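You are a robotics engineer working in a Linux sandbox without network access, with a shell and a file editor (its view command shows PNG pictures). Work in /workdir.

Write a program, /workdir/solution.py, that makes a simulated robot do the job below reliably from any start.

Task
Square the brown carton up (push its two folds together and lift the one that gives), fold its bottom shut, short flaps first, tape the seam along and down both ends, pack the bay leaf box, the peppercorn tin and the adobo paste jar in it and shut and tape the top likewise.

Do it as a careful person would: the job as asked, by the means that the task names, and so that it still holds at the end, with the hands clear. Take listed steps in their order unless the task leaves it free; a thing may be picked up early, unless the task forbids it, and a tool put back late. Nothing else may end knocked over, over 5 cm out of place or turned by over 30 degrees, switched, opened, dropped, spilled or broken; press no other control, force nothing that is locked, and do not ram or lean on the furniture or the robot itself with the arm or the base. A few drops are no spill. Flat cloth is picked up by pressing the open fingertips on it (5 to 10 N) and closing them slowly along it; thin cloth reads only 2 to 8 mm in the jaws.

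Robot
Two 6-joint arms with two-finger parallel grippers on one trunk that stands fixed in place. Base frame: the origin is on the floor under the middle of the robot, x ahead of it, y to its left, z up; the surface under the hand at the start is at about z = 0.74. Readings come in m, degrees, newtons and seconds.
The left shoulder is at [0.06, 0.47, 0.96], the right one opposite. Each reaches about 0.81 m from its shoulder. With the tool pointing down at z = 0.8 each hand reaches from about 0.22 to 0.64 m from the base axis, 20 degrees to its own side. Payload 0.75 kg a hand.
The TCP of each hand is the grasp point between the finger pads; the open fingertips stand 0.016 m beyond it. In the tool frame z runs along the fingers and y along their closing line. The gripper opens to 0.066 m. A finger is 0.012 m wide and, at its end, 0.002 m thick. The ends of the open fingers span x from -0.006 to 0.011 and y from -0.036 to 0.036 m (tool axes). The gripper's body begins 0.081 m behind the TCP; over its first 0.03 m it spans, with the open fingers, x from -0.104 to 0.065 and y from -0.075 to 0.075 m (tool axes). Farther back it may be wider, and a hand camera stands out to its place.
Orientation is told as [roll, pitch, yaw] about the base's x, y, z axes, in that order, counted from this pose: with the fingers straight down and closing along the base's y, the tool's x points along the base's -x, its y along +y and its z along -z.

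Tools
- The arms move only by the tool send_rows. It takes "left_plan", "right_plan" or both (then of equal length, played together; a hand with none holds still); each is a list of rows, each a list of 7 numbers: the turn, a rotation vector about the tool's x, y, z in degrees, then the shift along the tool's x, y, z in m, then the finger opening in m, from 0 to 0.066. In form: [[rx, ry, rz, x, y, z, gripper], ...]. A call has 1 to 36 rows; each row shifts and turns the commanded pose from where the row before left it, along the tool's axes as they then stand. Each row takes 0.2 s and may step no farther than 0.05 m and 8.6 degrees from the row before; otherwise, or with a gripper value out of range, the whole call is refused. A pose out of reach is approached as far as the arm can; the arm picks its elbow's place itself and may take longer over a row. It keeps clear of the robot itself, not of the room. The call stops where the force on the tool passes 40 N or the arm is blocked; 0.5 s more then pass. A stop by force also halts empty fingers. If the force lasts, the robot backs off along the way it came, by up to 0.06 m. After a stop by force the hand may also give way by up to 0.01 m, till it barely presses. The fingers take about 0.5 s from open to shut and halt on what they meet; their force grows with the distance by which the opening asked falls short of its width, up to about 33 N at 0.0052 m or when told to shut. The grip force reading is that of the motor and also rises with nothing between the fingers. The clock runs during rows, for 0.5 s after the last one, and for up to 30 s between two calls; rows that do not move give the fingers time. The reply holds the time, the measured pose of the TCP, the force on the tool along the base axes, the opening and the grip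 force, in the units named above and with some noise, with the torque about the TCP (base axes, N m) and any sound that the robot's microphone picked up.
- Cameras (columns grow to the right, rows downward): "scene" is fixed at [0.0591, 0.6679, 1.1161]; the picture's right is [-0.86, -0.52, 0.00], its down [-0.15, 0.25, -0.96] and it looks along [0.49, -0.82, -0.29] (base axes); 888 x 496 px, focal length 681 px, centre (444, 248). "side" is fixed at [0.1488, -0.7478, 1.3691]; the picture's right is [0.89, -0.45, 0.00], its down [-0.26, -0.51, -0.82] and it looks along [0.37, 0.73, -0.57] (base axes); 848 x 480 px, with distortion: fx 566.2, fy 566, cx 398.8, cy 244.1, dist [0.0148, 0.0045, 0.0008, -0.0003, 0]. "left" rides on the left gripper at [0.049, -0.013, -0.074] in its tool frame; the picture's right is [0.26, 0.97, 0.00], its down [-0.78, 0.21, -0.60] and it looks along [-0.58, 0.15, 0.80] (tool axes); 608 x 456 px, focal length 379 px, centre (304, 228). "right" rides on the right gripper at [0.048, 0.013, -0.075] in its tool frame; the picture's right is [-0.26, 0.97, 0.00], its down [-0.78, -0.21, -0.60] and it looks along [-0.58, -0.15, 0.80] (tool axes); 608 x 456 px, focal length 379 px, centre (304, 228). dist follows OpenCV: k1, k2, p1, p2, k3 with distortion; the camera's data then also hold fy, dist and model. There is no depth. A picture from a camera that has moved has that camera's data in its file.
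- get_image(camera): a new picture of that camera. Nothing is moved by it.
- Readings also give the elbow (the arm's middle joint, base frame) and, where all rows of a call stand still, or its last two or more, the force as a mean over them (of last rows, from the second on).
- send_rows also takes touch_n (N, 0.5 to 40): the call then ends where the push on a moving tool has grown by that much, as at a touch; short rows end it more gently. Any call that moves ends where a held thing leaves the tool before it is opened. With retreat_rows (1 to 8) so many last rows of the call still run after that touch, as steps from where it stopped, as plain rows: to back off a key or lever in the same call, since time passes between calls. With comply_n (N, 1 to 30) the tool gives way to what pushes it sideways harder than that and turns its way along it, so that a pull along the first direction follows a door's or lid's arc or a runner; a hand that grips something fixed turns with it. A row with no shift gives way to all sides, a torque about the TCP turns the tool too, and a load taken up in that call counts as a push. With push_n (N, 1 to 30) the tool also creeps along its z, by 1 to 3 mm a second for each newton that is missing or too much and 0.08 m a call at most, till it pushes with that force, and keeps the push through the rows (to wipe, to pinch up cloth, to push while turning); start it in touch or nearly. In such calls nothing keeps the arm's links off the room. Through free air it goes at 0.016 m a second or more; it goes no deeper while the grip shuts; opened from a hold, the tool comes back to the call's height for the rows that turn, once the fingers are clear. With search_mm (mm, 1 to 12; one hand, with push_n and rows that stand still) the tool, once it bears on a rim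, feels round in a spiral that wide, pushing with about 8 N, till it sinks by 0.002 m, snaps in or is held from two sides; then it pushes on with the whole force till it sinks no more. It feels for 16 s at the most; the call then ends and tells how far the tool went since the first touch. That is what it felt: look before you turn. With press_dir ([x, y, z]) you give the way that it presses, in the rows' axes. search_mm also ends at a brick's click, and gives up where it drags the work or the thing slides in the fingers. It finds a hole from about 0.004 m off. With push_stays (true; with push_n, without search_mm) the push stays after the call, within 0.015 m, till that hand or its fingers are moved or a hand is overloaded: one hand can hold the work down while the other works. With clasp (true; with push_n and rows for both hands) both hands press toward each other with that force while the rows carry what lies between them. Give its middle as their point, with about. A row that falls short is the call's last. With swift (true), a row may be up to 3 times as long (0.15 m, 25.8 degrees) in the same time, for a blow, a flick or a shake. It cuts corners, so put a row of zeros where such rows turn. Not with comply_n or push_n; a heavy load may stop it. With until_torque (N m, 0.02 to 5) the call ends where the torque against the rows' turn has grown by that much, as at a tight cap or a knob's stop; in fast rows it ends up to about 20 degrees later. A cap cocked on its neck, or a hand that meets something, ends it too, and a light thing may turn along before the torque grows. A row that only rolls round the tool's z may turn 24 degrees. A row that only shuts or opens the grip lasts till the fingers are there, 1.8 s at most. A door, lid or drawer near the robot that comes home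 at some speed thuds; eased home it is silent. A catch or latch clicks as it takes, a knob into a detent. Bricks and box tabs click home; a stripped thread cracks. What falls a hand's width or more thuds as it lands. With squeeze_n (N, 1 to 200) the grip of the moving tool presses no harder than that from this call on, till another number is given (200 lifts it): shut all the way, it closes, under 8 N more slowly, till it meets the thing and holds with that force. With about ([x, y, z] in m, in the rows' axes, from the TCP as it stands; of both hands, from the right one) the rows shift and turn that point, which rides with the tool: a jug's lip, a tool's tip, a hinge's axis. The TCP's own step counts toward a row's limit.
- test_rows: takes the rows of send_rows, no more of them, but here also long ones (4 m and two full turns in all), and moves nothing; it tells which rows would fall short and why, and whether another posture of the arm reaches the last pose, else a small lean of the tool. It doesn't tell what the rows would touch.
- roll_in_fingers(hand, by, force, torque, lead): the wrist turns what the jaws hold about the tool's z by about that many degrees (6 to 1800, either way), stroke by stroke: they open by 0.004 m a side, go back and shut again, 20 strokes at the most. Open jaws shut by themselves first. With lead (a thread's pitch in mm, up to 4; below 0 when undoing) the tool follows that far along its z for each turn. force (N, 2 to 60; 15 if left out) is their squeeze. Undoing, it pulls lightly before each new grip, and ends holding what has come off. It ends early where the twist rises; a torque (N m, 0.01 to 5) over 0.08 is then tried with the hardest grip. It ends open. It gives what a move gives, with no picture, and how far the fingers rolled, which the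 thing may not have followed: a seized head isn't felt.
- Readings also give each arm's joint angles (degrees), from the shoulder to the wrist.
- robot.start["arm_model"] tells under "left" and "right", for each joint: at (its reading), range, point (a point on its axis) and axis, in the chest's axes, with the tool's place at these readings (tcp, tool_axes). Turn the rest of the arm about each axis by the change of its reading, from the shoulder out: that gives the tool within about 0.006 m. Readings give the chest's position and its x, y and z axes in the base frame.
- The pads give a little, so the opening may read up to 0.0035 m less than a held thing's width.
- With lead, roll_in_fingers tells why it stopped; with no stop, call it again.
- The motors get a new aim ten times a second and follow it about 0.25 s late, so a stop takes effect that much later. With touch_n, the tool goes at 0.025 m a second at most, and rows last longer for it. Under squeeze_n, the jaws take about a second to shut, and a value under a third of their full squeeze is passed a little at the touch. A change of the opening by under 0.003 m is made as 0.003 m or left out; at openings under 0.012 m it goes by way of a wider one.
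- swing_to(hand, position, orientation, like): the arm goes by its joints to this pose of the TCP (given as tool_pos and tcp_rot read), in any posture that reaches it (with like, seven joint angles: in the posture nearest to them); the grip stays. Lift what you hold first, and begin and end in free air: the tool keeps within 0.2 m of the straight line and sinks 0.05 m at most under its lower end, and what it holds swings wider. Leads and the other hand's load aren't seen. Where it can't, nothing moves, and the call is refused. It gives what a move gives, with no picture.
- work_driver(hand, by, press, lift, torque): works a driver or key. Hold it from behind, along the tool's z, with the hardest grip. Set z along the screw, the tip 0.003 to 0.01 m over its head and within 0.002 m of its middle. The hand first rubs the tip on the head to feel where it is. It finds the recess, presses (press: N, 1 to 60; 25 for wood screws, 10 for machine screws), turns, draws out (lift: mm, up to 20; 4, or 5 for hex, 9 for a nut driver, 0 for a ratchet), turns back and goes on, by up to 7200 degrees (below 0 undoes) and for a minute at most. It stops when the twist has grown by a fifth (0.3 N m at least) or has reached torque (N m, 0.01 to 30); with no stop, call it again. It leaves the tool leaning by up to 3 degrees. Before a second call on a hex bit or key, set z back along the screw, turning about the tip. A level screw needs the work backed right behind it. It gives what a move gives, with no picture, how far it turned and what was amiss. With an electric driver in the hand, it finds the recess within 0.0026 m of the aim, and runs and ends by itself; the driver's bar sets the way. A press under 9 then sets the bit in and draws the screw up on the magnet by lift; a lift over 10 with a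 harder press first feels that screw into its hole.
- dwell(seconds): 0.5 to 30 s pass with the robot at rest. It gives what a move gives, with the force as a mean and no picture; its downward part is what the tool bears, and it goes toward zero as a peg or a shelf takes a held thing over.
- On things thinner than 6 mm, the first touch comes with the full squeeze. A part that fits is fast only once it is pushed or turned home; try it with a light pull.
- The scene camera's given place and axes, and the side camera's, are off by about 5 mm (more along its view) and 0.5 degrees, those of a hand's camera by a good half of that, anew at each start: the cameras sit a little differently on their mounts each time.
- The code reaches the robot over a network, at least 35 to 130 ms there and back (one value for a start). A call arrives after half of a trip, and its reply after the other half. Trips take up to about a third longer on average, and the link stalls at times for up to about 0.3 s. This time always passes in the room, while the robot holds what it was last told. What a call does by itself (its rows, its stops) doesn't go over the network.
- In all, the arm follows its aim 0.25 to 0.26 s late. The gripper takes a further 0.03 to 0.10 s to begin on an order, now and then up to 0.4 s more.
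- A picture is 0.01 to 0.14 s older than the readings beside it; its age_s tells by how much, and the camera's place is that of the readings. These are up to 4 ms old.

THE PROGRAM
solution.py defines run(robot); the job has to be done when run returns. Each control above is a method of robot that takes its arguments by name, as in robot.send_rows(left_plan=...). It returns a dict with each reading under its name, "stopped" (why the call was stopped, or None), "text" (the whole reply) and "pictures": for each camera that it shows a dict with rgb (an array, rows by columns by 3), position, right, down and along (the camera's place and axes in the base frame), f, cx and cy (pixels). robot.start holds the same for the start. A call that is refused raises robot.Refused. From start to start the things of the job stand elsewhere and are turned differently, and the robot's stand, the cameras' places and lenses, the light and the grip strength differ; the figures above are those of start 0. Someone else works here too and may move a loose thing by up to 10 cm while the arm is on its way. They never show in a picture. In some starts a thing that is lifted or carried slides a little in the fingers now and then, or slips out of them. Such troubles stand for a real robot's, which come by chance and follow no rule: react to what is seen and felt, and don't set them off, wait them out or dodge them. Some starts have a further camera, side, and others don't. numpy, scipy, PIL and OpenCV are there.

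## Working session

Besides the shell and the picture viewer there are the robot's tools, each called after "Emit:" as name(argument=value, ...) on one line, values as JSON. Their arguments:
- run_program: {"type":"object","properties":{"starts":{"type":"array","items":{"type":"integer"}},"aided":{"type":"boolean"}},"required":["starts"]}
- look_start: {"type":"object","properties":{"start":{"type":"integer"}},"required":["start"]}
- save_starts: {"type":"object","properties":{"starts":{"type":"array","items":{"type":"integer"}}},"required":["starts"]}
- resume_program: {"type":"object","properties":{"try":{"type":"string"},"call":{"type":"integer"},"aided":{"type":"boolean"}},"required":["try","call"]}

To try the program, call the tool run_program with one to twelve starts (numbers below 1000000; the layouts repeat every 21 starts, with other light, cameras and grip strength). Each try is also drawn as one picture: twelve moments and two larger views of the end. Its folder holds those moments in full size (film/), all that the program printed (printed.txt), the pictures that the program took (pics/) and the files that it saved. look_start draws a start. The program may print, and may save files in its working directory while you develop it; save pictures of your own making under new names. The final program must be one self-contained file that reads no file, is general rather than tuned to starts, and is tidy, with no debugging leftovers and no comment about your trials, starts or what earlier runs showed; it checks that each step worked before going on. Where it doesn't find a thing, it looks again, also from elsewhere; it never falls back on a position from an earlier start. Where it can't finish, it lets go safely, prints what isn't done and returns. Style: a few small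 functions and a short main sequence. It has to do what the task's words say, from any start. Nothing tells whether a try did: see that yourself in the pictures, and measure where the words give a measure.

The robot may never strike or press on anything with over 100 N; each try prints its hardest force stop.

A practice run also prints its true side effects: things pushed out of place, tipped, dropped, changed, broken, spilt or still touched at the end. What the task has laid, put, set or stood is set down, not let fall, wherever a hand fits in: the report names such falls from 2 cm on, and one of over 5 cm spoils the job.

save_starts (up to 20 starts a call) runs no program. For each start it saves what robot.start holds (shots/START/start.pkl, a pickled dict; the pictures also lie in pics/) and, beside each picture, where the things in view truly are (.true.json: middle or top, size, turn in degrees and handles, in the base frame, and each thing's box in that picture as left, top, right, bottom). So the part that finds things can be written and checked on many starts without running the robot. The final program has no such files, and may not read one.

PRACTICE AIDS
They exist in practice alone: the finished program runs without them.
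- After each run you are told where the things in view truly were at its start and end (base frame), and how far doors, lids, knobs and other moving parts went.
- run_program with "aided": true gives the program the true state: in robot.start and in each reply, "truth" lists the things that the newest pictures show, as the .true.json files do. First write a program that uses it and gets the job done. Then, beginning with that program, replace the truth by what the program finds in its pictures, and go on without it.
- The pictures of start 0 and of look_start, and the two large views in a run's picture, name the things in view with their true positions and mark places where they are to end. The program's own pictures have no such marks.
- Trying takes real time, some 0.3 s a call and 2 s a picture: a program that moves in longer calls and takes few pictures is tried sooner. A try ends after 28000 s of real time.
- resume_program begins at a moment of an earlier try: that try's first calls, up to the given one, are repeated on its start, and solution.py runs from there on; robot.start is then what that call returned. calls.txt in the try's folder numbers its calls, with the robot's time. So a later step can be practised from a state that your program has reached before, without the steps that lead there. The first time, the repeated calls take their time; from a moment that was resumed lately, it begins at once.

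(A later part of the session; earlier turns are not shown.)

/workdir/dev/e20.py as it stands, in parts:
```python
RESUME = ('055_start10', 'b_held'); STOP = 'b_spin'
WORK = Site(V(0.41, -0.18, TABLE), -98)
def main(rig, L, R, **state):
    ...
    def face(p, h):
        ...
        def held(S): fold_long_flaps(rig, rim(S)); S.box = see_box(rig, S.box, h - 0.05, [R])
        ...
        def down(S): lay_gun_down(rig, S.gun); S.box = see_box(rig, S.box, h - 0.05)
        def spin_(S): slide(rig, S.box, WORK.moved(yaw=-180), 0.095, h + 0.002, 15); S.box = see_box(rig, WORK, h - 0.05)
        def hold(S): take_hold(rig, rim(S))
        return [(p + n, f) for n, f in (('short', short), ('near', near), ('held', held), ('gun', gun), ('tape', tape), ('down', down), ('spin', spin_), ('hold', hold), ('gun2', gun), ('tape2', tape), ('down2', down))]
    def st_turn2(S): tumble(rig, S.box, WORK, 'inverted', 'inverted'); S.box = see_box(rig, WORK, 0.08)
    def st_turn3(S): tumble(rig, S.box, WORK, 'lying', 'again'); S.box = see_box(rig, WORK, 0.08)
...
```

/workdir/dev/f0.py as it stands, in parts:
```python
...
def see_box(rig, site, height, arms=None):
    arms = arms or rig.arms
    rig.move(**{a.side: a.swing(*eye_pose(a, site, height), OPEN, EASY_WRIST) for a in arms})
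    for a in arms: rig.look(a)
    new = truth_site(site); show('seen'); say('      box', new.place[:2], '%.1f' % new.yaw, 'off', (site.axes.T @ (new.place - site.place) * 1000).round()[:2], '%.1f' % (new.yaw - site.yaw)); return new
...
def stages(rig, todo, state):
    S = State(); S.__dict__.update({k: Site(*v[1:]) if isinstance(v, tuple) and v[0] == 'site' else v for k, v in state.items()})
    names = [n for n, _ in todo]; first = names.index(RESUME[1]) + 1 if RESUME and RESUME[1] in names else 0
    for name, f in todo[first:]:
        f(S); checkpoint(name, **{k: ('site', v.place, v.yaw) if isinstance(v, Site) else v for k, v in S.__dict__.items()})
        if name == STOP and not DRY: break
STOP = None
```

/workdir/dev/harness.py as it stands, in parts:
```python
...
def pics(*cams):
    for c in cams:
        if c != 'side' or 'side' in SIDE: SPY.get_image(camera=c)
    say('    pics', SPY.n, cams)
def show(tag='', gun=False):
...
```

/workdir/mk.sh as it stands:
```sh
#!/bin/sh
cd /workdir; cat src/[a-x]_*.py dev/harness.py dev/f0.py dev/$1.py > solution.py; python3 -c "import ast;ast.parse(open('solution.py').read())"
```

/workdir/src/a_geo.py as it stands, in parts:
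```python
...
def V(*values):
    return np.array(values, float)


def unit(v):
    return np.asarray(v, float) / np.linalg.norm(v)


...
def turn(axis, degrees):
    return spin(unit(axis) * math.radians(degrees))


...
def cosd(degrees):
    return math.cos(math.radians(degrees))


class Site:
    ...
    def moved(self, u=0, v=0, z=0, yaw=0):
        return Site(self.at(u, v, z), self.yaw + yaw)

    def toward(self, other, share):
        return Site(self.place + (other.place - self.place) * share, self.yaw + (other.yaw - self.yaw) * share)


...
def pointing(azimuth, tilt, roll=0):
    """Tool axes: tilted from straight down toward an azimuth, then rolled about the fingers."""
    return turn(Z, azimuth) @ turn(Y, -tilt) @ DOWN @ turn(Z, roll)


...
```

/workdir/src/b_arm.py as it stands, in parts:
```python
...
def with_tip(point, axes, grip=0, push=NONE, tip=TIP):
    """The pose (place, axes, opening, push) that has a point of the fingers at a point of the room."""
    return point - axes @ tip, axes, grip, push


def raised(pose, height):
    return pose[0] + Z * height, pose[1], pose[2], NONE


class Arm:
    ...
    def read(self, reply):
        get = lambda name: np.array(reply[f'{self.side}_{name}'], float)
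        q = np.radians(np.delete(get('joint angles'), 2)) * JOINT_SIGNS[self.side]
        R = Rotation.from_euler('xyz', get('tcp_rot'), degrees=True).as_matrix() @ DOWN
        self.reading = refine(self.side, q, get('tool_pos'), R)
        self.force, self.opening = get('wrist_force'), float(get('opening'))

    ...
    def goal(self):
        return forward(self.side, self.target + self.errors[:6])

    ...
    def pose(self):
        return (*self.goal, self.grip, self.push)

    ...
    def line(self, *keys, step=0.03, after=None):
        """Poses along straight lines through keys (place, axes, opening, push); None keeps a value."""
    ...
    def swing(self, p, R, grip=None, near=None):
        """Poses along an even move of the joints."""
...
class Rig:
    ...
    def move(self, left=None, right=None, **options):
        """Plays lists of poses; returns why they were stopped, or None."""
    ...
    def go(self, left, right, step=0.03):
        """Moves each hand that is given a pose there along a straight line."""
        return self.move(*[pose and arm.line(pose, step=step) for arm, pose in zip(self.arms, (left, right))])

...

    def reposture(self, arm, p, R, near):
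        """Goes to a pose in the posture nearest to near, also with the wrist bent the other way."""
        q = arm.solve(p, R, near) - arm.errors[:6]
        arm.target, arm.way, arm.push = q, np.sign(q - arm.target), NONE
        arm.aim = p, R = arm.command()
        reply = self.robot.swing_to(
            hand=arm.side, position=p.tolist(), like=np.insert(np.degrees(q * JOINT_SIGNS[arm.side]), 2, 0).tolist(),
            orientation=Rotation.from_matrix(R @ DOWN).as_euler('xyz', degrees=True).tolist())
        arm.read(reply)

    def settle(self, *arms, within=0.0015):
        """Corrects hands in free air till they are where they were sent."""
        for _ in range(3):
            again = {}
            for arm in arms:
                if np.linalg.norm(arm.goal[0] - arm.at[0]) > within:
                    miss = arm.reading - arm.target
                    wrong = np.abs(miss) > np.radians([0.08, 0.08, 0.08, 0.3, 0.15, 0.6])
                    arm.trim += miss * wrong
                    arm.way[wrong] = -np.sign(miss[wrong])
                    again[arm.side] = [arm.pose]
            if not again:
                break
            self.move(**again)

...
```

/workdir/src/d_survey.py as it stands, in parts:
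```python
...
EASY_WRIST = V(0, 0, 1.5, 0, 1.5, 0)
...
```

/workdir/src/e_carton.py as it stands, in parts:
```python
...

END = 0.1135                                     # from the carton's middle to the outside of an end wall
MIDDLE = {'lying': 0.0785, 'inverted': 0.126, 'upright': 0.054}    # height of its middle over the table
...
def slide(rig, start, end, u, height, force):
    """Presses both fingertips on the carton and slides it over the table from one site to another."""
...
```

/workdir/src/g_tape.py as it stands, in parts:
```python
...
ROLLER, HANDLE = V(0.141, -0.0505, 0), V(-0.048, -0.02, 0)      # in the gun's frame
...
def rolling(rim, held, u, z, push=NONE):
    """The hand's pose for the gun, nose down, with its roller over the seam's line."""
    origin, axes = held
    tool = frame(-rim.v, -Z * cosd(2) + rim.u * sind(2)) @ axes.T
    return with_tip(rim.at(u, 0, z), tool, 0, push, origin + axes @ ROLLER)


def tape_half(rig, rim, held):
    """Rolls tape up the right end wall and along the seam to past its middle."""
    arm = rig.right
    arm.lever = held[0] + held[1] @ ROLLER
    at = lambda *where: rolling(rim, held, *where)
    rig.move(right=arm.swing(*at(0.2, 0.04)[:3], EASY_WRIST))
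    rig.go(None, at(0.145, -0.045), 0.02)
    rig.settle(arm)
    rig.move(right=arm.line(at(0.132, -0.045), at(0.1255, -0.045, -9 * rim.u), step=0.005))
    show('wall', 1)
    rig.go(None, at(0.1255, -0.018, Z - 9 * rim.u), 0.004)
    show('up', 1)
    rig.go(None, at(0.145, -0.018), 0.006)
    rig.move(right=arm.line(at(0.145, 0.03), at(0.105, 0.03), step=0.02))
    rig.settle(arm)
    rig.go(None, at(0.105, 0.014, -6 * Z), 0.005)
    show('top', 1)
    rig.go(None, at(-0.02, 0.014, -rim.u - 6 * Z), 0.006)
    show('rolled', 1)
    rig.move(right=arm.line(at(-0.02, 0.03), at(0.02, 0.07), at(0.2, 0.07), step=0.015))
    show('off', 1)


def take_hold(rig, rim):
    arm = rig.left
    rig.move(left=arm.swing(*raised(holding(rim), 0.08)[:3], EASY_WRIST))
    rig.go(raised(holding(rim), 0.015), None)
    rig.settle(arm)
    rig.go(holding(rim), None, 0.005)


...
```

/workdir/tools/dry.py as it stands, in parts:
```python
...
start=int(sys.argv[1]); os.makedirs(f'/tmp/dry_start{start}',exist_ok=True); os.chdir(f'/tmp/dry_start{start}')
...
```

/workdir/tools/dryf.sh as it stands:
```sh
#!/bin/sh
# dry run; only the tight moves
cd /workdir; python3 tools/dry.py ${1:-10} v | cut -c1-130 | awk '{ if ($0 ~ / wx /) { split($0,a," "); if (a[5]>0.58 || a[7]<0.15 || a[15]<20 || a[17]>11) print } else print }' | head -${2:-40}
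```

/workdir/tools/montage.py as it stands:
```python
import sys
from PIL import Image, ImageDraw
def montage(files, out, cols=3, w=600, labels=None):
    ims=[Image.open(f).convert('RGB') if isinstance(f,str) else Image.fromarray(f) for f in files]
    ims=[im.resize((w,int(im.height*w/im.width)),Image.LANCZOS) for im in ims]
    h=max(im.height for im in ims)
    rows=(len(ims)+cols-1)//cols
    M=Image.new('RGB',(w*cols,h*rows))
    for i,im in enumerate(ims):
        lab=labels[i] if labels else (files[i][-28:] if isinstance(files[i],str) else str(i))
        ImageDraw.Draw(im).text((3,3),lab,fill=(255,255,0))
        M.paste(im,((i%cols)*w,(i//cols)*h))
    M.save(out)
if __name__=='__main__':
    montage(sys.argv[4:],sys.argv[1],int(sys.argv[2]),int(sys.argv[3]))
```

View /workdir/view/a.png

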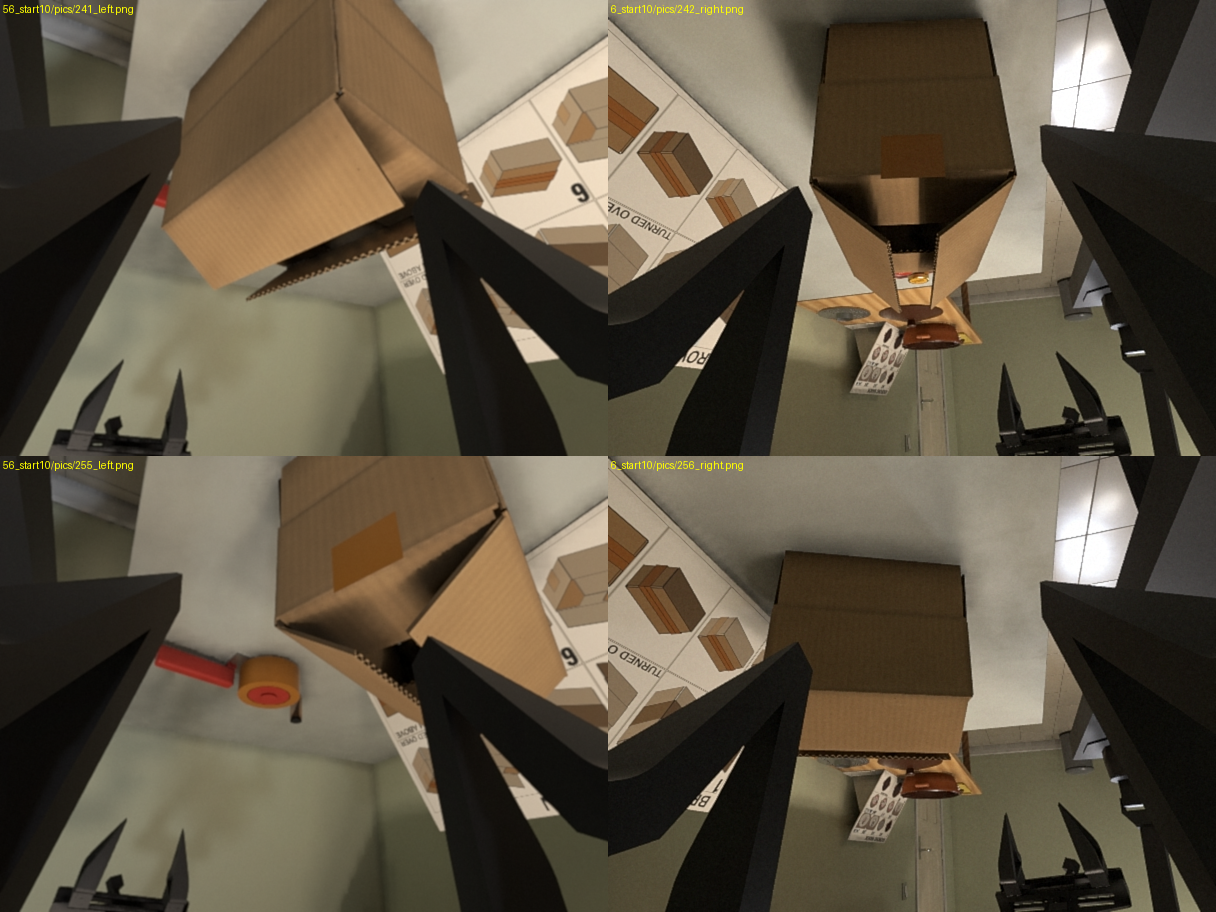

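```bash
cd /workdir; python3 - <<'E'
import re
s=open('src/b_arm.py').read()
old=s[s.index("    def reposture("):s.index("    def settle(")]
new='''    def feel(self, arm, pose):
        """Presses with the pose's push till the hand rests on something; returns how far beyond the pose that is."""
        way, beyond = unit(pose[3]), 0
        for _ in range(5):
            self.move(**{arm.side: arm.line((pose[0] + way * beyond, *pose[1:]), step=0.005)})
            slack = (arm.at[0] - arm.goal[0]) @ way
            beyond += slack
            if abs(slack) < 0.002:
                break
        return beyond

'''
open('src/b_arm.py','w').write(s.replace(old,new))
s=open('src/g_tape.py').read()
old=s[s.index("def tape_half("):s.index("def take_hold(")]
new='''def tape_half(rig, rim, held):
    """Rolls tape up the right end wall and along the seam to past its middle."""
    arm = rig.right
    arm.lever = held[0] + held[1] @ ROLLER
    at = lambda *where: rolling(rim, held, *where)
    rig.move(right=arm.swing(*at(0.2, 0.04)[:3], EASY_WRIST))
    show('nose down', 1); pics('right')
    rig.go(None, at(0.145, -0.045), 0.02)
    rig.settle(arm)
    rig.go(None, at(0.128, -0.045), 0.005)
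    b = rig.feel(arm, at(0.1255, -0.045, -9 * rim.u))
    rim = rim.moved(u=-b)
    show(f'wall {b:.4f}', 1)
    rig.go(None, at(0.1255, -0.018, Z - 9 * rim.u), 0.004)
    show('up', 1)
    rig.go(None, at(0.145, -0.018), 0.006)
    rig.move(right=arm.line(at(0.145, 0.035), at(0.1, 0.035), step=0.02))
    rig.settle(arm)
    b = rig.feel(arm, at(0.1, 0.014, -6 * Z))
    rim = rim.moved(z=-b)
    show(f'top {b:.4f}', 1)
    rig.go(None, at(-0.02, 0.014, -rim.u - 6 * Z), 0.006)
    show('rolled', 1)
    rig.move(right=arm.line(at(-0.02, 0.03), at(0.02, 0.07), at(0.2, 0.07), step=0.015))
    show('off', 1)


'''
s=s.replace(old,new)
s+='''def turn_round(rig, rim):
    """The right hand pins the carton at its middle while the left pushes it round by half a turn."""
    left, right = rig.left, rig.right
    pin = with_tip(rim.at(0, 0, 0.002), pointing(20, 0), 0, -6 * Z)
    rig.move(right=right.swing(*raised(pin, 0.07)[:3], EASY_WRIST))
    rig.go(None, raised(pin, 0.012))
    rig.settle(right)
    rig.feel(right, pin)
    show('pinned')
    for first, spot, inward in ((0, V(-0.088, -0.0785, -0.025), Y), (90, V(END, -0.055, -0.025), -X)):
        def pushing(angle, gap=0, force=0):
            box = rim.moved(yaw=-first - angle)
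            return with_tip(box.at(*(spot - inward * gap)), pointing(-52, 62), 0, box.axes @ inward * force)
        rig.move(left=left.swing(*raised(pushing(0, 0.025), 0.08)[:3], EASY_WRIST))
        rig.go(pushing(0, 0.015), None, 0.02)
        rig.settle(left)
        rig.move(left=left.line(pushing(0), step=0.006) + [pushing(angle, 0, 2) for angle in range(3, 91, 3)])
        show('pushed')
        rig.move(left=left.line(pushing(90, 0.025), raised(pushing(90, 0.05), 0.09), step=0.015))
    rig.move(right=right.line(raised(pin, 0), raised(pin, 0.08), step=0.012))
    show('round')


'''
open('src/g_tape.py','w').write(s)
s=open('dev/e20.py').read()
s=s.replace("slide(rig, S.box, WORK.moved(yaw=-180), 0.095, h + 0.002, 15); S.box = see_box(rig, WORK, h - 0.05)","turn_round(rig, rim(S)); S.box = see_box(rig, S.box, h - 0.05)")
s=re.sub(r"^RESUME.*","RESUME = ('056_start10', 'b_gun'); STOP = 'b_down2'",s,1,flags=re.M)
open('dev/e20.py','w').write(s)
E
./mk.sh e20; tools/dryf.sh 10
```

```text
10 File "solution.py", line 1008, in run   File "solution.py", line 1079, in main   File "solution.py", line 1049, in stages Value<stdin>:75: DeprecationWarning: 'count' is passed as positional argument
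```

```bash
cd /workdir; cat /tmp/dry_start10/log.txt | tail -5; sed -n 1045,1050p solution.py; sed -i "s/isinstance(v, tuple) and v\[0\] == 'site'/isinstance(v, tuple) and isinstance(v[0], str)/" dev/f0.py; ./mk.sh e20; tools/dryf.sh 10
```

```text
  File "solution.py", line 1008, in run   File "solution.py", line 1079, in main   File "solution.py", line 1049, in stages ValueError: The truth value of an array with more than one element is ambiguous. Use a.any() or a.all()
    say('    gun in hand', a, 'lean %.1f skew %.1f' % (math.degrees(math.atan2(G[2, 0], -G[0, 0])), math.degrees(math.asin(G[1, 0]))), 'roller', a + G @ ROLLER, t['call'] == SPY.n)
    return a, G
class State: pass
def stages(rig, todo, state):
    S = State(); S.__dict__.update({k: Site(*v[1:]) if isinstance(v, tuple) and v[0] == 'site' else v for k, v in state.items()})
    names = [n for n, _ in todo]; first = names.index(RESUME[1]) + 1 if RESUME and RESUME[1] in names else 0
203 947 l span 0.514 wx 0.21 wz 1.08 74>94 0>83 62>16 15>-91 min|j5| 16 jump 8
204 303 l span 0.451 wx 0.22 wz 1.00 94>97 83>123 16>17 -91>-132 min|j5| 15 jump 9
205 950 l span 0.568 wx 0.23 wz 1.00 97>52 123>5 17>11 -132>-6 min|j5| 2 jump 34
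206 952 l span 0.560 wx 0.40 wz 1.00 52>62 5>-9 11>16 -6>10 min|j5| 7 jump 7
207 947 l span 0.540 wx 0.17 wz 1.08 62>90 -9>79 16>21 10>-89 min|j5| 16 jump 12
209 950 l span 0.520 wx 0.19 wz 1.00 93>73 109>46 21>1 -121>-46 min|j5| 1 jump 67
210 952 l span 0.512 wx 0.38 wz 1.00 73>79 46>159 1>-9 -46>-158 min|j5| 1 jump 48
212 1033 l span 0.518 wx 0.27 wz 1.09 79>74 159>0 -9>62 -158>15 min|j5| 1 jump 6
384 947 l span 0.513 wx 0.20 wz 1.00 73>102 0>-57 71>-19 15>47 min|j5| 3 jump 8
385 303 l span 0.430 wx 0.21 wz 0.92 102>101 -57>-37 -19>-26 47>26 min|j5| 19 jump 6
386 950 l span 0.548 wx 0.22 wz 0.92 101>62 -37>-25 -26>-1 26>25 min|j5| 1 jump 13
387 952 l span 0.540 wx 0.39 wz 0.92 62>75 -25>124 -1>-3 25>-122 min|j5| 1 jump 29
388 947 l span 0.511 wx 0.16 wz 1.00 75>98 124>-71 -3>-23 -122>57 min|j5| 3 jump 15
390 950 l span 0.500 wx 0.18 wz 0.92 97>80 -50>-2 -27>-11 35>2 min|j5| 11 jump 2
391 952 l span 0.492 wx 0.37 wz 0.92 80>90 -2>33 -11>-6 2>-31 min|j5| 6 jump 8
393 1033 l span 0.520 wx 0.27 wz 1.03 90>73 33>0 -6>71 -31>15 min|j5| 1 jump 7
10 CHECKPOINT t_down2 433 470.19999999999965
```

```bash
cd /workdir; sed -i "s/pointing(-52, 62), 0, box.axes/pointing(-65, 83), 0, box.axes/" src/g_tape.py; ./mk.sh e20; python3 tools/dry.py 10 v | cut -c1-130 | awk '($1>=202 && $1<=212) || ($1>=384 && $1<=393)' | grep " l "
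```

```text
203 947 l span 0.508 wx 0.24 wz 1.00 74>106 0>2 62>-35 15>-1 min|j5| 3 jump 11
204 303 l span 0.417 wx 0.24 wz 0.92 106>104 2>3 -35>-46 -1>-2 min|j5| 35 jump 2
205 950 l span 0.551 wx 0.25 wz 0.92 104>61 3>39 -46>-27 -2>-34 min|j5| 27 jump 3
206 952 l span 0.543 wx 0.43 wz 0.92 61>72 39>52 -27>-27 -34>-46 min|j5| 27 jump 3
207 947 l span 0.513 wx 0.20 wz 1.00 72>104 52>-10 -27>-35 -46>7 min|j5| 27 jump 7
208 303 l span 0.425 wx 0.20 wz 0.92 104>102 -10>-6 -35>-45 7>4 min|j5| 35 jump 2
209 950 l span 0.503 wx 0.21 wz 0.92 102>79 -6>31 -45>-35 4>-24 min|j5| 35 jump 2
210 952 l span 0.496 wx 0.40 wz 0.92 79>88 31>44 -35>-33 -24>-36 min|j5| 33 jump 3
212 1033 l span 0.518 wx 0.27 wz 1.02 88>74 44>0 -33>62 -36>15 min|j5| 1 jump 7
384 947 l span 0.511 wx 0.23 wz 0.93 73>110 0>1 71>-48 15>-0 min|j5| 5 jump 11
385 303 l span 0.414 wx 0.23 wz 0.85 110>105 1>2 -48>-56 -0>-1 min|j5| 48 jump 3
386 950 l span 0.541 wx 0.24 wz 0.85 105>65 2>31 -56>-36 -1>-24 min|j5| 36 jump 2
387 952 l span 0.534 wx 0.42 wz 0.85 65>80 31>39 -36>-36 -24>-30 min|j5| 36 jump 3
388 947 l span 0.491 wx 0.19 wz 0.93 80>107 39>-9 -36>-46 -30>5 min|j5| 36 jump 5
389 303 l span 0.424 wx 0.19 wz 0.85 107>103 -9>-6 -46>-55 5>3 min|j5| 46 jump 3
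390 950 l span 0.495 wx 0.20 wz 0.85 103>82 -6>26 -55>-44 3>-17 min|j5| 44 jump 2
391 952 l span 0.487 wx 0.39 wz 0.85 82>95 26>35 -44>-43 -17>-24 min|j5| 43 jump 2
393 1033 l span 0.520 wx 0.27 wz 0.96 95>73 35>0 -43>71 -24>15 min|j5| 2 jump 8
```

Emit:
resume_program(try="056_start10", call=177, aided=true)

```text
start 10: the program ran to its end; ended at 413 s after 56 calls; force stops 0; side effects: none; picture: runs/057_start10/film.png
truly, at the start (base frame, m): brown carton middle [0.423, -0.038, 0.742], turned -91.0 degrees; bay leaf box middle [0.579, 0.196, 0.762], turned -166.0 degrees; brown carton inside top [0.379, -0.037, 0.818], turned -91.0 degrees; peppercorn tin middle [0.565, 0.275, 0.764], turned -170.0 degrees; adobo paste jar middle [0.55, 0.353, 0.764], turned -170.0 degrees; pink tray middle [0.565, 0.275, 0.747], turned -170.0 degrees; brown carton left bottom flap middle [0.339, -0.001, 0.748], turned to 0.0 degrees (shut 90.0, open 0.0); brown carton front bottom flap middle [0.335, -0.036, 0.742], turned to 0.0 degrees (shut 90.0, open 0.0); brown carton left wall middle [0.424, -0.003, 0.748], turned to 2.0 degrees (shut 90.0, open 0.0); brown carton back bottom flap middle [0.332, -0.186, 0.751], turned to 0.0 degrees (shut 90.0, open 0.0); brown carton right bottom flap middle [0.335, -0.221, 0.744], turned to -0.0 degrees (shut 90.0, open 0.0); brown carton back wall middle [0.421, -0.188, 0.751], turned to 178.0 degrees (shut 90.0, open 0.0); brown carton left top flap middle [0.509, -0.004, 0.748], turned to 0.0 degrees (shut 90.0, open 0.0); brown carton right wall middle [0.42, -0.223, 0.744], turned to 2.0 degrees (shut 90.0, open 0.0); brown carton front top flap middle [0.512, -0.039, 0.742], turned to 0.0 degrees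 (shut 90.0, open 0.0); brown carton back top flap middle [0.51, -0.189, 0.751], turned to 0.0 degrees (shut 90.0, open 0.0)
truly, at the end (base frame, m): brown carton middle [0.414, -0.143, 0.866], turned -177.0 degrees; bay leaf box middle [0.579, 0.196, 0.762], turned -166.0 degrees; brown carton inside top [0.418, -0.22, 0.911], turned -177.0 degrees; peppercorn tin middle [0.565, 0.275, 0.764], turned -170.0 degrees; adobo paste jar middle [0.55, 0.353, 0.764], turned -170.0 degrees; brown carton front bottom flap middle [0.416, -0.181, 0.917], turned to 90.3 degrees (shut 90.0, open 0.0); brown carton back bottom flap middle [0.419, -0.258, 0.917], turned to 90.2 degrees (shut 90.0, open 0.0); brown carton back wall middle [0.421, -0.297, 0.866], turned to 90.5 degrees (shut 90.0, open 0.0); brown carton right bottom flap middle [0.344, -0.224, 0.913], turned to 90.0 degrees (shut 90.0, open 0.0); brown carton right wall middle [0.306, -0.225, 0.866], turned to 89.5 degrees (shut 90.0, open 0.0); brown carton left bottom flap middle [0.491, -0.216, 0.913], turned to 90.0 degrees (shut 90.0, open 0.0); red tape gun middle [0.456, -0.47, 0.769], turned -10.0 degrees; brown carton front top flap middle [0.414, -0.144, 0.778], turned to 1.8 degrees (shut 90.0, open 0.0); brown carton back top flap middle [0.421, -0.297, 0.778], turned to -0.5 degrees (shut 90.0, open 0.0); brown carton right top flap middle [0.306, -0.225, 0.782], turned to -0.0 degrees (shut 90.0, open 0.0); brown carton left wall middle [0.529, -0.214, 0.866], turned to 89.5 degrees (shut 90.0, open 0.0)
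truly, parts that move: brown carton left bottom flap turns from 90 (shut) to 0 (open) degrees: 0 at the start, 0 to 90 on the way, 90 at the end; brown carton front bottom flap turns from 90 (shut) to 0 (open) degrees: 0 at the start, 0 to 90.3 on the way, 90.3 at the end; brown carton left wall turns from 90 (shut) to 0 (open) degrees: 2 at the start, 2 to 89.6 on the way, 89.5 at the end; brown carton back bottom flap turns from 90 (shut) to 0 (open) degrees: 0 at the start, 0 to 90.2 on the way, 90.2 at the end; brown carton right bottom flap turns from 90 (shut) to 0 (open) degrees: -0 at the start, -0 to 90 on the way, 90 at the end; brown carton back wall turns from 90 (shut) to 0 (open) degrees: 178 at the start, 90.4 to 178 on the way, 90.5 at the end; brown carton left top flap turns from 90 (shut) to 0 (open) degrees: 0 at the start, 0 to 0 on the way, 0 at the end; brown carton right wall turns from 90 (shut) to 0 (open) degrees: 2 at the start, 2 to 89.6 on the way, 89.5 at the end
```

```bash
cd /workdir; ./lg start 230; ls runs/057_start10/pics/*.png
```

```text
runs/057_start10
[178] nose down t=316 l:e6/1/-1 F-1/2/23 o66 r:e2/1/-0 F6/4/2 o22 w 89.5 b 90/90/90/85 t 0/-0/-1/7 341/-182/866 -100/90 | gun [0.371, -0.445, 1.098] -91.0 90 in hand -49/21/34 22/4/-25  M [0.17, 0.2, -0.12]
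    pics 179 ('right',)
    call 185 heard: rip
[187] wall 0.0214 t=325 l:e6/1/-1 F0/3/23 o66 r:e-3/3/1 F-6/-12/-8 o22 w 89.5 b 90/90/90/85 t 0/-0/-1/7 341/-182/866 -100/90 | gun [0.382, -0.354, 1.014] -95.0 91 in hand -48/24/35 22/1/-25  M [-0.73, 0.22, 0.19]
    call 188 heard: rip
[188] up t=327 l:e6/2/-1 F-0/3/24 o66 r:e-3/4/-3 F1/-5/-12 o22 w 89.5 b 90/90/90/85 t 0/-0/-1/7 341/-182/866 -100/90 | gun [0.382, -0.351, 1.037] -97.0 90 in hand -48/25/35 21/0/-24  M [-0.83, -0.02, 0.15]
    call 192 heard: rip
[193] top -0.0050 t=333 l:e5/1/-1 F-0/1/23 o66 r:e-1/-1/0 F-3/-4/-6 o22 w 89.5 b 90/90/90/90 t 0/-0/1/7 337/-181/866 -100/90 | gun [0.389, -0.329, 1.076] -96.0 90 in hand -50/21/36 22/3/-24  M [0.15, -0.32, 0.08]
    call 194 heard: rip, rip, rip, rip
[194] rolled t=338 l:e5/1/-2 F-0/2/23 o66 r:e0/0/-0 F-6/-8/-1 o22 w 89.5 b 90/90/90/90 t 0/-0/1/7 337/-181/866 -100/90 | gun [0.412, -0.21, 1.076] -96.0 90 in hand -49/21/37 22/4/-23  M [0.21, 0.15, 0.18]
    call 195 heard: snap
[195] off t=342 l:e5/1/-2 F1/2/22 o66 r:e2/0/0 F6/5/2 o22 w 89.4 b 90/90/90/90 t 0/-0/2/7 337/-181/866 -100/90 | gun [0.375, -0.426, 1.127] -89.0 91 in hand -54/21/39 17/4/-22  M [-0.06, 0.02, -0.16]
CHECKPOINT b_tape 196
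[202] laid t=359 l:e1/3/4 F6/-7/-1 o66 r:e-6/0/-2 F-1/-1/18 o22 w 89.4 b 90/90/90/90 t 0/-0/1/7 338/-182/866 -100/90 | gun [0.456, -0.47, 0.769] -10.0 0 in hand -55/13/-2 38/-4/-1  M [-0.17, -0.12, -0.07]
[207] seen t=366 l:e0/3/3 F6/-12/1 o66 r:e-2/-1/-7 F9/-2/1 o66 w 89.4 b 90/90/90/90 t 0/-0/1/7 338/-182/866 -100/90
      box [ 0.4135 -0.195 ] -99.5 off [ 0. -4.] 0.2
CHECKPOINT b_down 208
[214] pinned t=375 l:e-0/4/4 F3/-6/-2 o66 r:e-2/0/-1 F0/0/17 w 89.4 b 90/90/90/90 t 0/-0/-0/3 339/-182/866 -100/90
[220] pushed t=388 l:e-7/-5/1 F-12/18/5 r:e8/-11/-1 F2/-5/14 w 89.5 b 90/90/90/90 t 0/-0/0/2 419/-148/866 -177/90
[227] pushed t=404 l:e-10/-8/0 F-7/7/4 r:e8/-9/-1 F4/-1/13 w 89.5 b 90/90/90/90 t 0/-0/2/-0 419/-145/866 -177/90
[229] round t=409 l:e-2/-1/-2 F7/-8/-6 r:e-2/2/-1 F0/-0/-6 w 89.5 b 90/90/90/90 t 0/-0/2/-0 414/-143/866 -177/90
[232] seen t=412 l:e-2/-4/-0 F2/-2/-4 o66 r:e3/-1/2 F8/-2/3 o66 w 89.5 b 90/90/90/90 t 0/-0/2/-0 414/-143/866 -177/90
      box [ 0.4175 -0.2195] -177.2 off [23.  8.] -77.6
CHECKPOINT b_spin 233
  File "solution.py", line 924, in take_hold   File "solution.py", line 269, in swing   File "solution.py", line 219, in solve     raise Trouble(f'the {self.side} hand cannot reach {np.round(p, 3)}') <run_path>.Trouble: the left h
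runs/057_start10/pics/220_right.png
runs/057_start10/pics/250_left.png
runs/057_start10/pics/251_right.png
runs/057_start10/pics/277_left.png
runs/057_start10/pics/278_right.png
```

```bash
cd /workdir; python3 - <<'E'
import re
s=open('src/g_tape.py').read()
s=s[:s.index("def turn_round(")]
open('src/g_tape.py','w').write(s)
s=open('src/e_carton.py').read()
s+='''def quarter_turn(rig, start, end, spot, inward):
    """Holds the carton between two fingertips on opposite walls and turns it on the table."""
    def holds(site, gap=0, force=0):
        return [with_tip(site.at(*(side * (spot - inward * gap))) - 0.025 * Z, axes, 0, site.axes @ inward * side * force)
                for side, axes in ((1, pointing(-65, 83)), (-1, pointing(118, 55)))]
    rig.move(*[arm.swing(*raised(pose, 0.08)[:3], EASY_WRIST) for arm, pose in zip(rig.arms, holds(start, 0.03))])
    rig.go(*holds(start, 0.015), 0.02)
    rig.settle(*rig.arms)
    rig.go(*holds(start), 0.006)
    rig.go(*holds(start, 0, 6))
    show('clasp')
    rig.move(*zip(*[holds(start.toward(end, t), 0, 6) for t in np.linspace(0, 1, 25)]))
    show('turned')
    rig.go(*holds(end))
    rig.go(*holds(end, 0.02), 0.007)
    rig.go(*[raised(pose, 0.09) for pose in holds(end, 0.04)])


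'''
open('src/e_carton.py','w').write(s)
s=open('dev/e20.py').read()
s=s.replace("turn_round(rig, rim(S)); S.box = see_box(rig, S.box, h - 0.05)","quarter_turn(rig, rim(S), WORK.moved(z=h, yaw=-90), V(-0.04, -0.0785, 0), Y); S.box = see_box(rig, WORK.moved(yaw=-90), h - 0.05); quarter_turn(rig, rim(S), WORK.moved(z=h, yaw=-180), V(END, -0.05, 0), -X); S.box = see_box(rig, WORK, h - 0.05)")
s=re.sub(r"^RESUME.*","RESUME = ('057_start10', 'b_down'); STOP = 'upright'",s,count=1,flags=re.M)
open('dev/e20.py','w').write(s)
E
./mk.sh e20; python3 tools/dry.py 10 v | cut -c1-130 | awk '($1>=208 && $1<=228) || /CHECK|reach/' | grep -v " 303 "; python3 tools/montage.py view/a.png 2 608 runs/056_start10/pics/214_right.png runs/057_start10/pics/{220,250,251}*.png
```

```text
208 714 l span 0.511 wx 0.22 wz 1.00 74>96 0>-7 62>-31 15>5 min|j5| 0 jump 10
208 714 r span 0.557 wx 0.36 wz 1.10 116>58 29>51 80>102 -107>-110 min|j5| 80 jump 7
212 720 l span 0.495 wx 0.25 wz 0.92 92>82 -1>24 -39>-35 0>-18 min|j5| 35 jump 2
212 720 r span 0.514 wx 0.44 wz 1.02 75>111 50>52 90>79 -122>-134 min|j5| 79 jump 2
216 1028 l span 0.503 wx 0.27 wz 1.03 90>79 35>0 -31>61 -29>15 min|j5| 0 jump 8
216 1028 r span 0.399 wx 0.32 wz 1.13 107>118 48>29 92>79 -126>-105 min|j5| 79 jump 4
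219 714 l span 0.494 wx 0.18 wz 1.00 79>107 0>-12 61>-36 15>9 min|j5| 4 jump 11
219 714 r span 0.588 wx 0.35 wz 1.10 118>40 29>53 79>107 -105>-103 min|j5| 79 jump 8
223 720 l span 0.480 wx 0.21 wz 0.92 103>87 -5>29 -45>-39 3>-21 min|j5| 39 jump 2
223 720 r span 0.545 wx 0.43 wz 1.02 63>115 50>50 94>81 -118>-138 min|j5| 81 jump 2
227 1028 l span 0.503 wx 0.27 wz 1.03 93>79 40>0 -35>61 -32>15 min|j5| 2 jump 7
227 1028 r span 0.387 wx 0.32 wz 1.13 111>118 46>29 95>79 -130>-105 min|j5| 79 jump 4
10 CHECKPOINT t_down2 455 416.59999999999997
```

View /workdir/view/a.png

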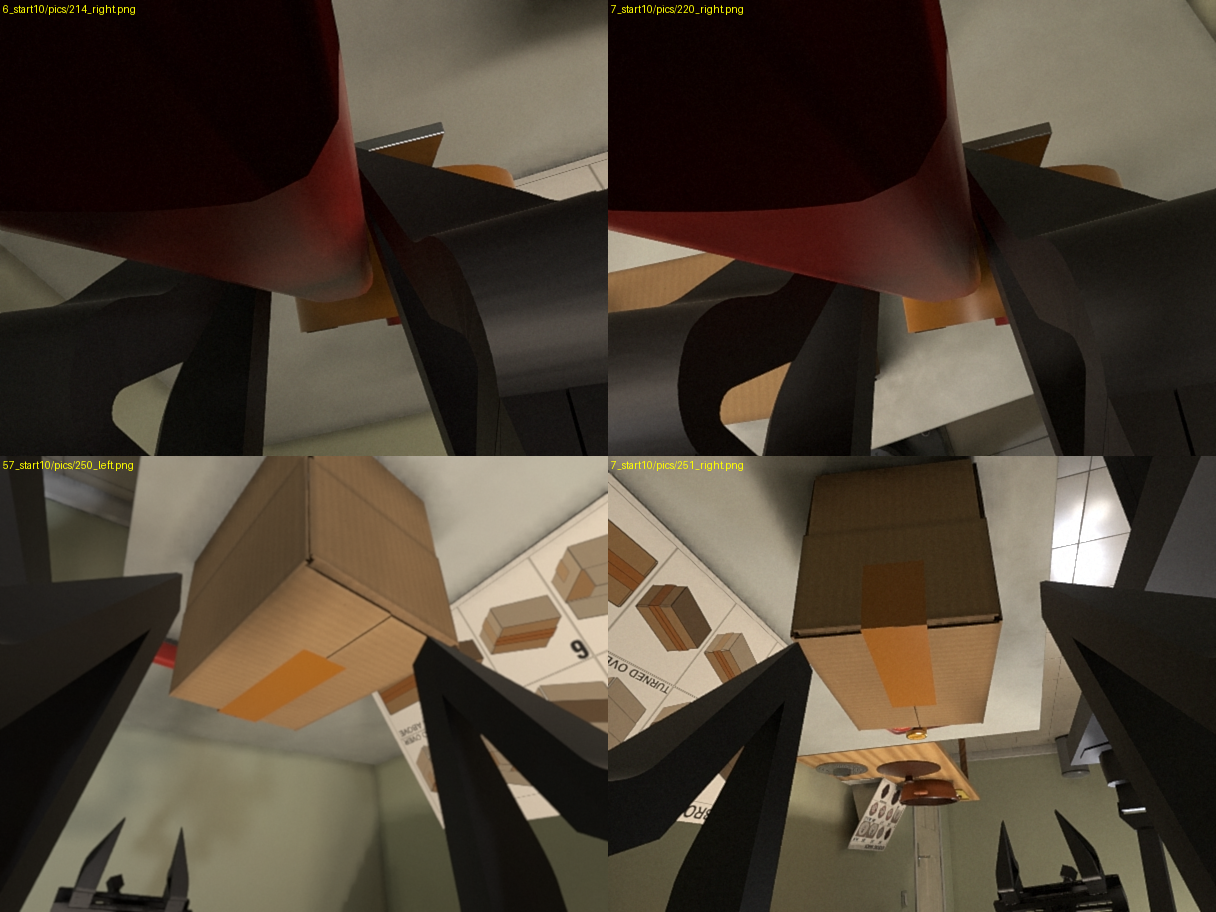

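Emit:
resume_program(try="057_start10", call=208, aided=true)

```text
start 10: the program ran to its end; ended at 491 s after 75 calls; force stops 0; side effects: none; picture: runs/058_start10/film.png
truly, at the start (base frame, m): brown carton middle [0.423, -0.038, 0.742], turned -91.0 degrees; bay leaf box middle [0.579, 0.196, 0.762], turned -166.0 degrees; brown carton inside top [0.379, -0.037, 0.818], turned -91.0 degrees; peppercorn tin middle [0.565, 0.275, 0.764], turned -170.0 degrees; adobo paste jar middle [0.55, 0.353, 0.764], turned -170.0 degrees; pink tray middle [0.565, 0.275, 0.747], turned -170.0 degrees; brown carton left bottom flap middle [0.339, -0.001, 0.748], turned to 0.0 degrees (shut 90.0, open 0.0); brown carton front bottom flap middle [0.335, -0.036, 0.742], turned to 0.0 degrees (shut 90.0, open 0.0); brown carton left wall middle [0.424, -0.003, 0.748], turned to 2.0 degrees (shut 90.0, open 0.0); brown carton back bottom flap middle [0.332, -0.186, 0.751], turned to 0.0 degrees (shut 90.0, open 0.0); brown carton right bottom flap middle [0.335, -0.221, 0.744], turned to -0.0 degrees (shut 90.0, open 0.0); brown carton back wall middle [0.421, -0.188, 0.751], turned to 178.0 degrees (shut 90.0, open 0.0); brown carton left top flap middle [0.509, -0.004, 0.748], turned to 0.0 degrees (shut 90.0, open 0.0); brown carton right wall middle [0.42, -0.223, 0.744], turned to 2.0 degrees (shut 90.0, open 0.0); brown carton front top flap middle [0.512, -0.039, 0.742], turned to 0.0 degrees (shut 90.0, open 0.0); brown carton back top flap middle [0.51, -0.189, 0.751], turned to 0.0 degrees (shut 90.0, open 0.0)
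truly, at the end (base frame, m): brown carton middle [0.445, -0.205, 0.866], turned 66.0 degrees; bay leaf box middle [0.579, 0.196, 0.762], turned -166.0 degrees; brown carton inside top [0.375, -0.174, 0.911], turned 66.0 degrees; peppercorn tin middle [0.565, 0.275, 0.764], turned -170.0 degrees; adobo paste jar middle [0.55, 0.353, 0.764], turned -170.0 degrees; brown carton right bottom flap middle [0.404, -0.106, 0.913], turned to 90.0 degrees (shut 90.0, open 0.0); brown carton left bottom flap middle [0.345, -0.241, 0.913], turned to 90.0 degrees (shut 90.0, open 0.0); brown carton left wall middle [0.33, -0.275, 0.866], turned to 89.4 degrees (shut 90.0, open 0.0); brown carton right wall middle [0.42, -0.071, 0.866], turned to 89.4 degrees (shut 90.0, open 0.0); brown carton front bottom flap middle [0.41, -0.189, 0.917], turned to 90.3 degrees (shut 90.0, open 0.0); brown carton back bottom flap middle [0.34, -0.157, 0.917], turned to 90.3 degrees (shut 90.0, open 0.0); brown carton left top flap middle [0.33, -0.275, 0.782], turned to 0.0 degrees (shut 90.0, open 0.0); brown carton right top flap middle [0.42, -0.071, 0.782], turned to -0.0 degrees (shut 90.0, open 0.0); brown carton back wall middle [0.305, -0.141, 0.866], turned to 90.6 degrees (shut 90.0, open 0.0); brown carton front top flap middle [0.444, -0.204, 0.778], turned to 1.6 degrees (shut 90.0, open 0.0); red tape gun middle [0.452, -0.477, 0.769], turned -9.0 degrees
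truly, parts that move: brown carton left bottom flap turns from 90 (shut) to 0 (open) degrees: 0 at the start, 0 to 90 on the way, 90 at the end; brown carton front bottom flap turns from 90 (shut) to 0 (open) degrees: 0 at the start, 0 to 90.3 on the way, 90.3 at the end; brown carton left wall turns from 90 (shut) to 0 (open) degrees: 2 at the start, 2 to 89.5 on the way, 89.4 at the end; brown carton back bottom flap turns from 90 (shut) to 0 (open) degrees: 0 at the start, 0 to 90.3 on the way, 90.3 at the end; brown carton right bottom flap turns from 90 (shut) to 0 (open) degrees: -0 at the start, -0 to 90 on the way, 90 at the end; brown carton back wall turns from 90 (shut) to 0 (open) degrees: 178 at the start, 90.5 to 178 on the way, 90.6 at the end; brown carton left top flap turns from 90 (shut) to 0 (open) degrees: 0 at the start, 0 to 0 on the way, 0 at the end; brown carton right wall turns from 90 (shut) to 0 (open) degrees: 2 at the start, 2 to 89.5 on the way, 89.4 at the end
```

```bash
cd /workdir; ./lg start 200; ./last 6 3 420
```

```text
runs/058_start10
[214] clasp t=375 l:e23/10/0 F-6/10/3 r:e-3/2/-2 F11/2/-3 w 89.4 b 90/90/90/90 t 0/-0/1/7 354/-150/866 -133/90
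[215] turned t=381 l:e-9/-8/2 F-6/10/4 r:e-2/3/1 F10/-0/-0 w 89.4 b 90/90/90/90 t 0/-0/0/7 427/-112/866 157/90
[221] seen t=387 l:e-2/-2/0 F1/-2/-4 o66 r:e2/-4/1 F8/-1/2 o66 w 89.4 b 90/90/90/90 t 0/-0/0/1 428/-112/866 157/90
      box [ 0.397 -0.182] -203.1 off [13.  4.] -15.1
[226] clasp t=394 l:e18/6/-2 F-3/5/4 r:e-4/8/-0 F12/1/-4 w 89.4 b 90/90/90/90 t 0/-0/0/1 432/-149/866 133/90
[227] turned t=400 l:e-10/-10/1 F-5/9/4 r:e-3/5/1 F10/-2/0 w 89.4 b 90/90/90/90 t 0/-0/1/1 444/-204/866 66/90
[233] seen t=407 l:e-0/-4/2 F1/-3/-3 o66 r:e2/-3/1 F7/-1/2 o66 w 89.4 b 90/90/90/90 t 0/-0/1/1 444/-204/866 66/90
      box [ 0.3735 -0.1725] -113.9 off [ -2. -37.] -15.9
CHECKPOINT b_spin 234
CHECKPOINT b_hold 240
      gun [0.451, -0.468, 0.769] -9.0 0
[246] shut t=424 l:e1/-1/0 F2/-0/24 o66 r:e-1/0/-1 F4/-0/8 o22 w 89.4 b 90/90/90/90 t 0/-0/3/-2 447/-205/866 66/90 | gun [0.45, -0.473, 0.769] -7.0 0 in hand -49/14/-1 44/-5/-1  M [-0.06, 0.22, 0.14]
    gun in hand [-0.0438  0.0109  0.0392] lean 40.6 skew -1.6 roller [-0.1498 -0.0436  0.1299] True
CHECKPOINT b_gun2 250
[251] nose down t=435 l:e2/-1/0 F1/2/24 o66 r:e-2/0/2 F4/5/1 o22 w 89.4 b 90/90/90/90 t 0/-0/4/-2 447/-206/866 66/90 | gun [0.264, -0.403, 1.099] -113.0 90 in hand -49/20/37 22/5/-24  M [0.27, 0.0, 0.
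    pics 252 ('right',)
    call 260 heard: rip
[260] wall 0.0133 t=444 l:e2/-1/0 F1/2/24 o66 r:e-0/3/2 F-6/-11/-8 o22 w 89.4 b 90/90/90/90 t 0/-0/4/-2 447/-206/866 66/90 | gun [0.3, -0.323, 1.014] -110.0 90 in hand -49/23/38 23/3/-23  M [-0.61, 0.
    call 261 heard: rip
[261] up t=446 l:e2/-1/0 F1/3/24 o66 r:e-0/4/-0 F-2/-6/-11 o22 w 89.4 b 90/90/90/90 t 0/-0/4/-2 447/-206/866 66/90 | gun [0.301, -0.321, 1.039] -107.0 91 in hand -48/23/38 22/2/-23  M [-0.58, 0.05, 0.
    call 264 heard: rip
[265] top -0.0038 t=451 l:e2/-1/0 F-0/4/24 o66 r:e3/0/0 F-3/-6/0 o22 w 89.4 b 90/90/90/90 t 0/-0/3/-2 447/-206/866 66/90 | gun [0.314, -0.301, 1.075] -117.0 90 in hand -50/21/38 22/4/-22  M [0.06, -0.
    call 266 heard: rip, rip, rip
[266] rolled t=456 l:e2/-1/0 F0/3/24 o66 r:e2/-1/-0 F-4/-9/4 o22 w 89.4 b 90/90/90/90 t 0/-0/3/-2 447/-206/866 66/90 | gun [0.363, -0.193, 1.075] -117.0 90 in hand -49/20/38 23/4/-21  M [0.22, 0.07, 0
    call 267 heard: rip, snap
[267] off t=460 l:e2/-1/0 F-0/3/24 o66 r:e0/2/-1 F4/6/1 o22 w 89.4 b 90/90/90/90 t 0/-0/3/-2 447/-206/866 66/90 | gun [0.27, -0.391, 1.131] -125.0 89 in hand -49/21/37 23/4/-23  M [0.27, -0.02, 0.19]
CHECKPOINT b_tape2 268
[276] laid t=478 l:e-1/0/6 F4/-4/-3 o66 r:e-1/-1/0 F-1/-0/4 o22 w 89.4 b 90/90/90/90 t 0/-0/2/-0 445/-205/866 66/90 | gun [0.452, -0.476, 0.769] -9.0 0 in hand -51/13/1 43/-4/-1  M [0.07, -0.04, -0.04
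[281] seen t=486 l:e-2/1/-0 F5/-11/2 o66 r:e1/-3/-1 F8/-1/4 o66 w 89.4 b 90/90/90/90 t 0/-0/2/-0 445/-205/866 66/90
      box [ 0.375 -0.173] -113.8 off [-0.  2.] 0.1
CHECKPOINT b_down2 282
  File "solution.py", line 290, in move   File "solution.py", line 233, in row   File "solution.py", line 219, in solve     raise Trouble(f'the {self.side} hand cannot reach {np.round(p, 3)}') <run_pa
```

View /workdir/view/a.png

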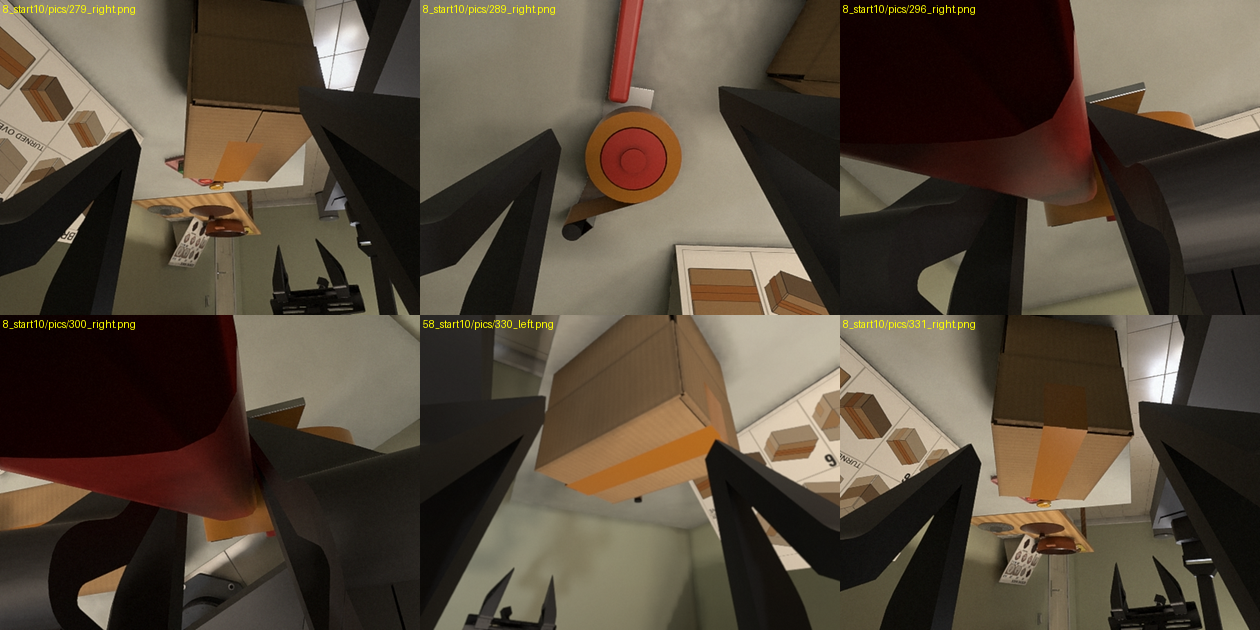

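```bash
cd /workdir; python3 - <<'E'
import re
s=open('src/e_carton.py').read()
s=s[:s.index("def quarter_turn(")]
s+='''def steer(rig, start, end):
    """Holds the carton between two fingertips on opposite walls and moves it over the table, by a quarter turn at most."""
    midway = (start.yaw + end.yaw) / 2
    wall = 90 * round((105 - midway) / 90)
    skew = np.clip(90 - midway - wall, -17, 17)
    line = turn(Z, wall + skew) @ X
    reach = (SIDE_WALL if wall % 180 else END) / cosd(skew)

    def holds(site, gap=0, force=0):
        return [with_tip(site.at(*line * side * (reach + gap)), axes, 0, -site.axes @ line * side * force)
                for side, axes in ((1, pointing(-62, 83)), (-1, pointing(118, 58)))]

    rig.move(*[arm.swing(*raised(pose, 0.06)[:3], EASY_WRIST) for arm, pose in zip(rig.arms, holds(start, 0.025))])
    rig.go(*holds(start, 0.015), 0.02)
    rig.settle(*rig.arms)
    rig.go(*holds(start), 0.006)
    rig.go(*holds(start, 0, 6))
    show('clasp')
    count = 2 + int(max(abs(end.yaw - start.yaw) / 3.5, np.linalg.norm(end.place - start.place) / 0.007))
    rig.move(*zip(*[holds(start.toward(end, t), 0, 6) for t in np.linspace(0, 1, count)]))
    show('turned')
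    rig.go(*holds(end))
    rig.go(*holds(end, 0.02), 0.007)
    rig.go(*[raised(pose, 0.08) for pose in holds(end, 0.035)])


'''
s=s.replace("END = 0.1135                                     # from the carton's middle to the outside of an end wall","END, SIDE_WALL = 0.1135, 0.0785                  # from the carton's middle to the outside of its walls")
open('src/e_carton.py','w').write(s)
s=open('dev/e20.py').read()
a=s.index("        def spin_(S)"); b=s.index("        def hold(S)")
s=s[:a]+'''        def spin_(S):
            for yaw in (-90, -180):
                steer(rig, S.box.moved(z=h - 0.025), WORK.moved(z=h - 0.025, yaw=yaw)); S.box = see_box(rig, WORK.moved(yaw=yaw % -180), h - 0.05)
'''+s[b:]
s=re.sub(r"^RESUME.*","RESUME = ('057_start10', 'b_down'); STOP = 'upright'",s,count=1,flags=re.M)
open('dev/e20.py','w').write(s)
E
sed -i "s/; pics('right')//" src/g_tape.py
./mk.sh e20; tools/dryf.sh 10
```

```text
208 721 l span 0.513 wx 0.22 wz 0.98 74>93 0>-14 62>-33 15>11 min|j5| 4 jump 10
216 1036 l span 0.503 wx 0.27 wz 1.02 91>79 24>0 -30>61 -20>15 min|j5| 3 jump 8
219 721 l span 0.496 wx 0.18 wz 0.98 79>104 0>-18 61>-38 15>13 min|j5| 1 jump 10
227 1036 l span 0.503 wx 0.27 wz 1.02 95>79 30>0 -34>61 -24>15 min|j5| 2 jump 8
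394 721 l span 0.515 wx 0.21 wz 0.91 73>97 0>-11 71>-43 15>7 min|j5| 4 jump 10
402 1036 l span 0.520 wx 0.27 wz 0.95 91>73 19>0 -39>71 -14>15 min|j5| 3 jump 8
405 721 l span 0.514 wx 0.18 wz 0.91 73>103 0>-15 71>-48 15>9 min|j5| 2 jump 9
413 1036 l span 0.520 wx 0.27 wz 0.95 95>73 25>0 -42>71 -17>15 min|j5| 1 jump 9
10 CHECKPOINT t_down2 452 416.4
```

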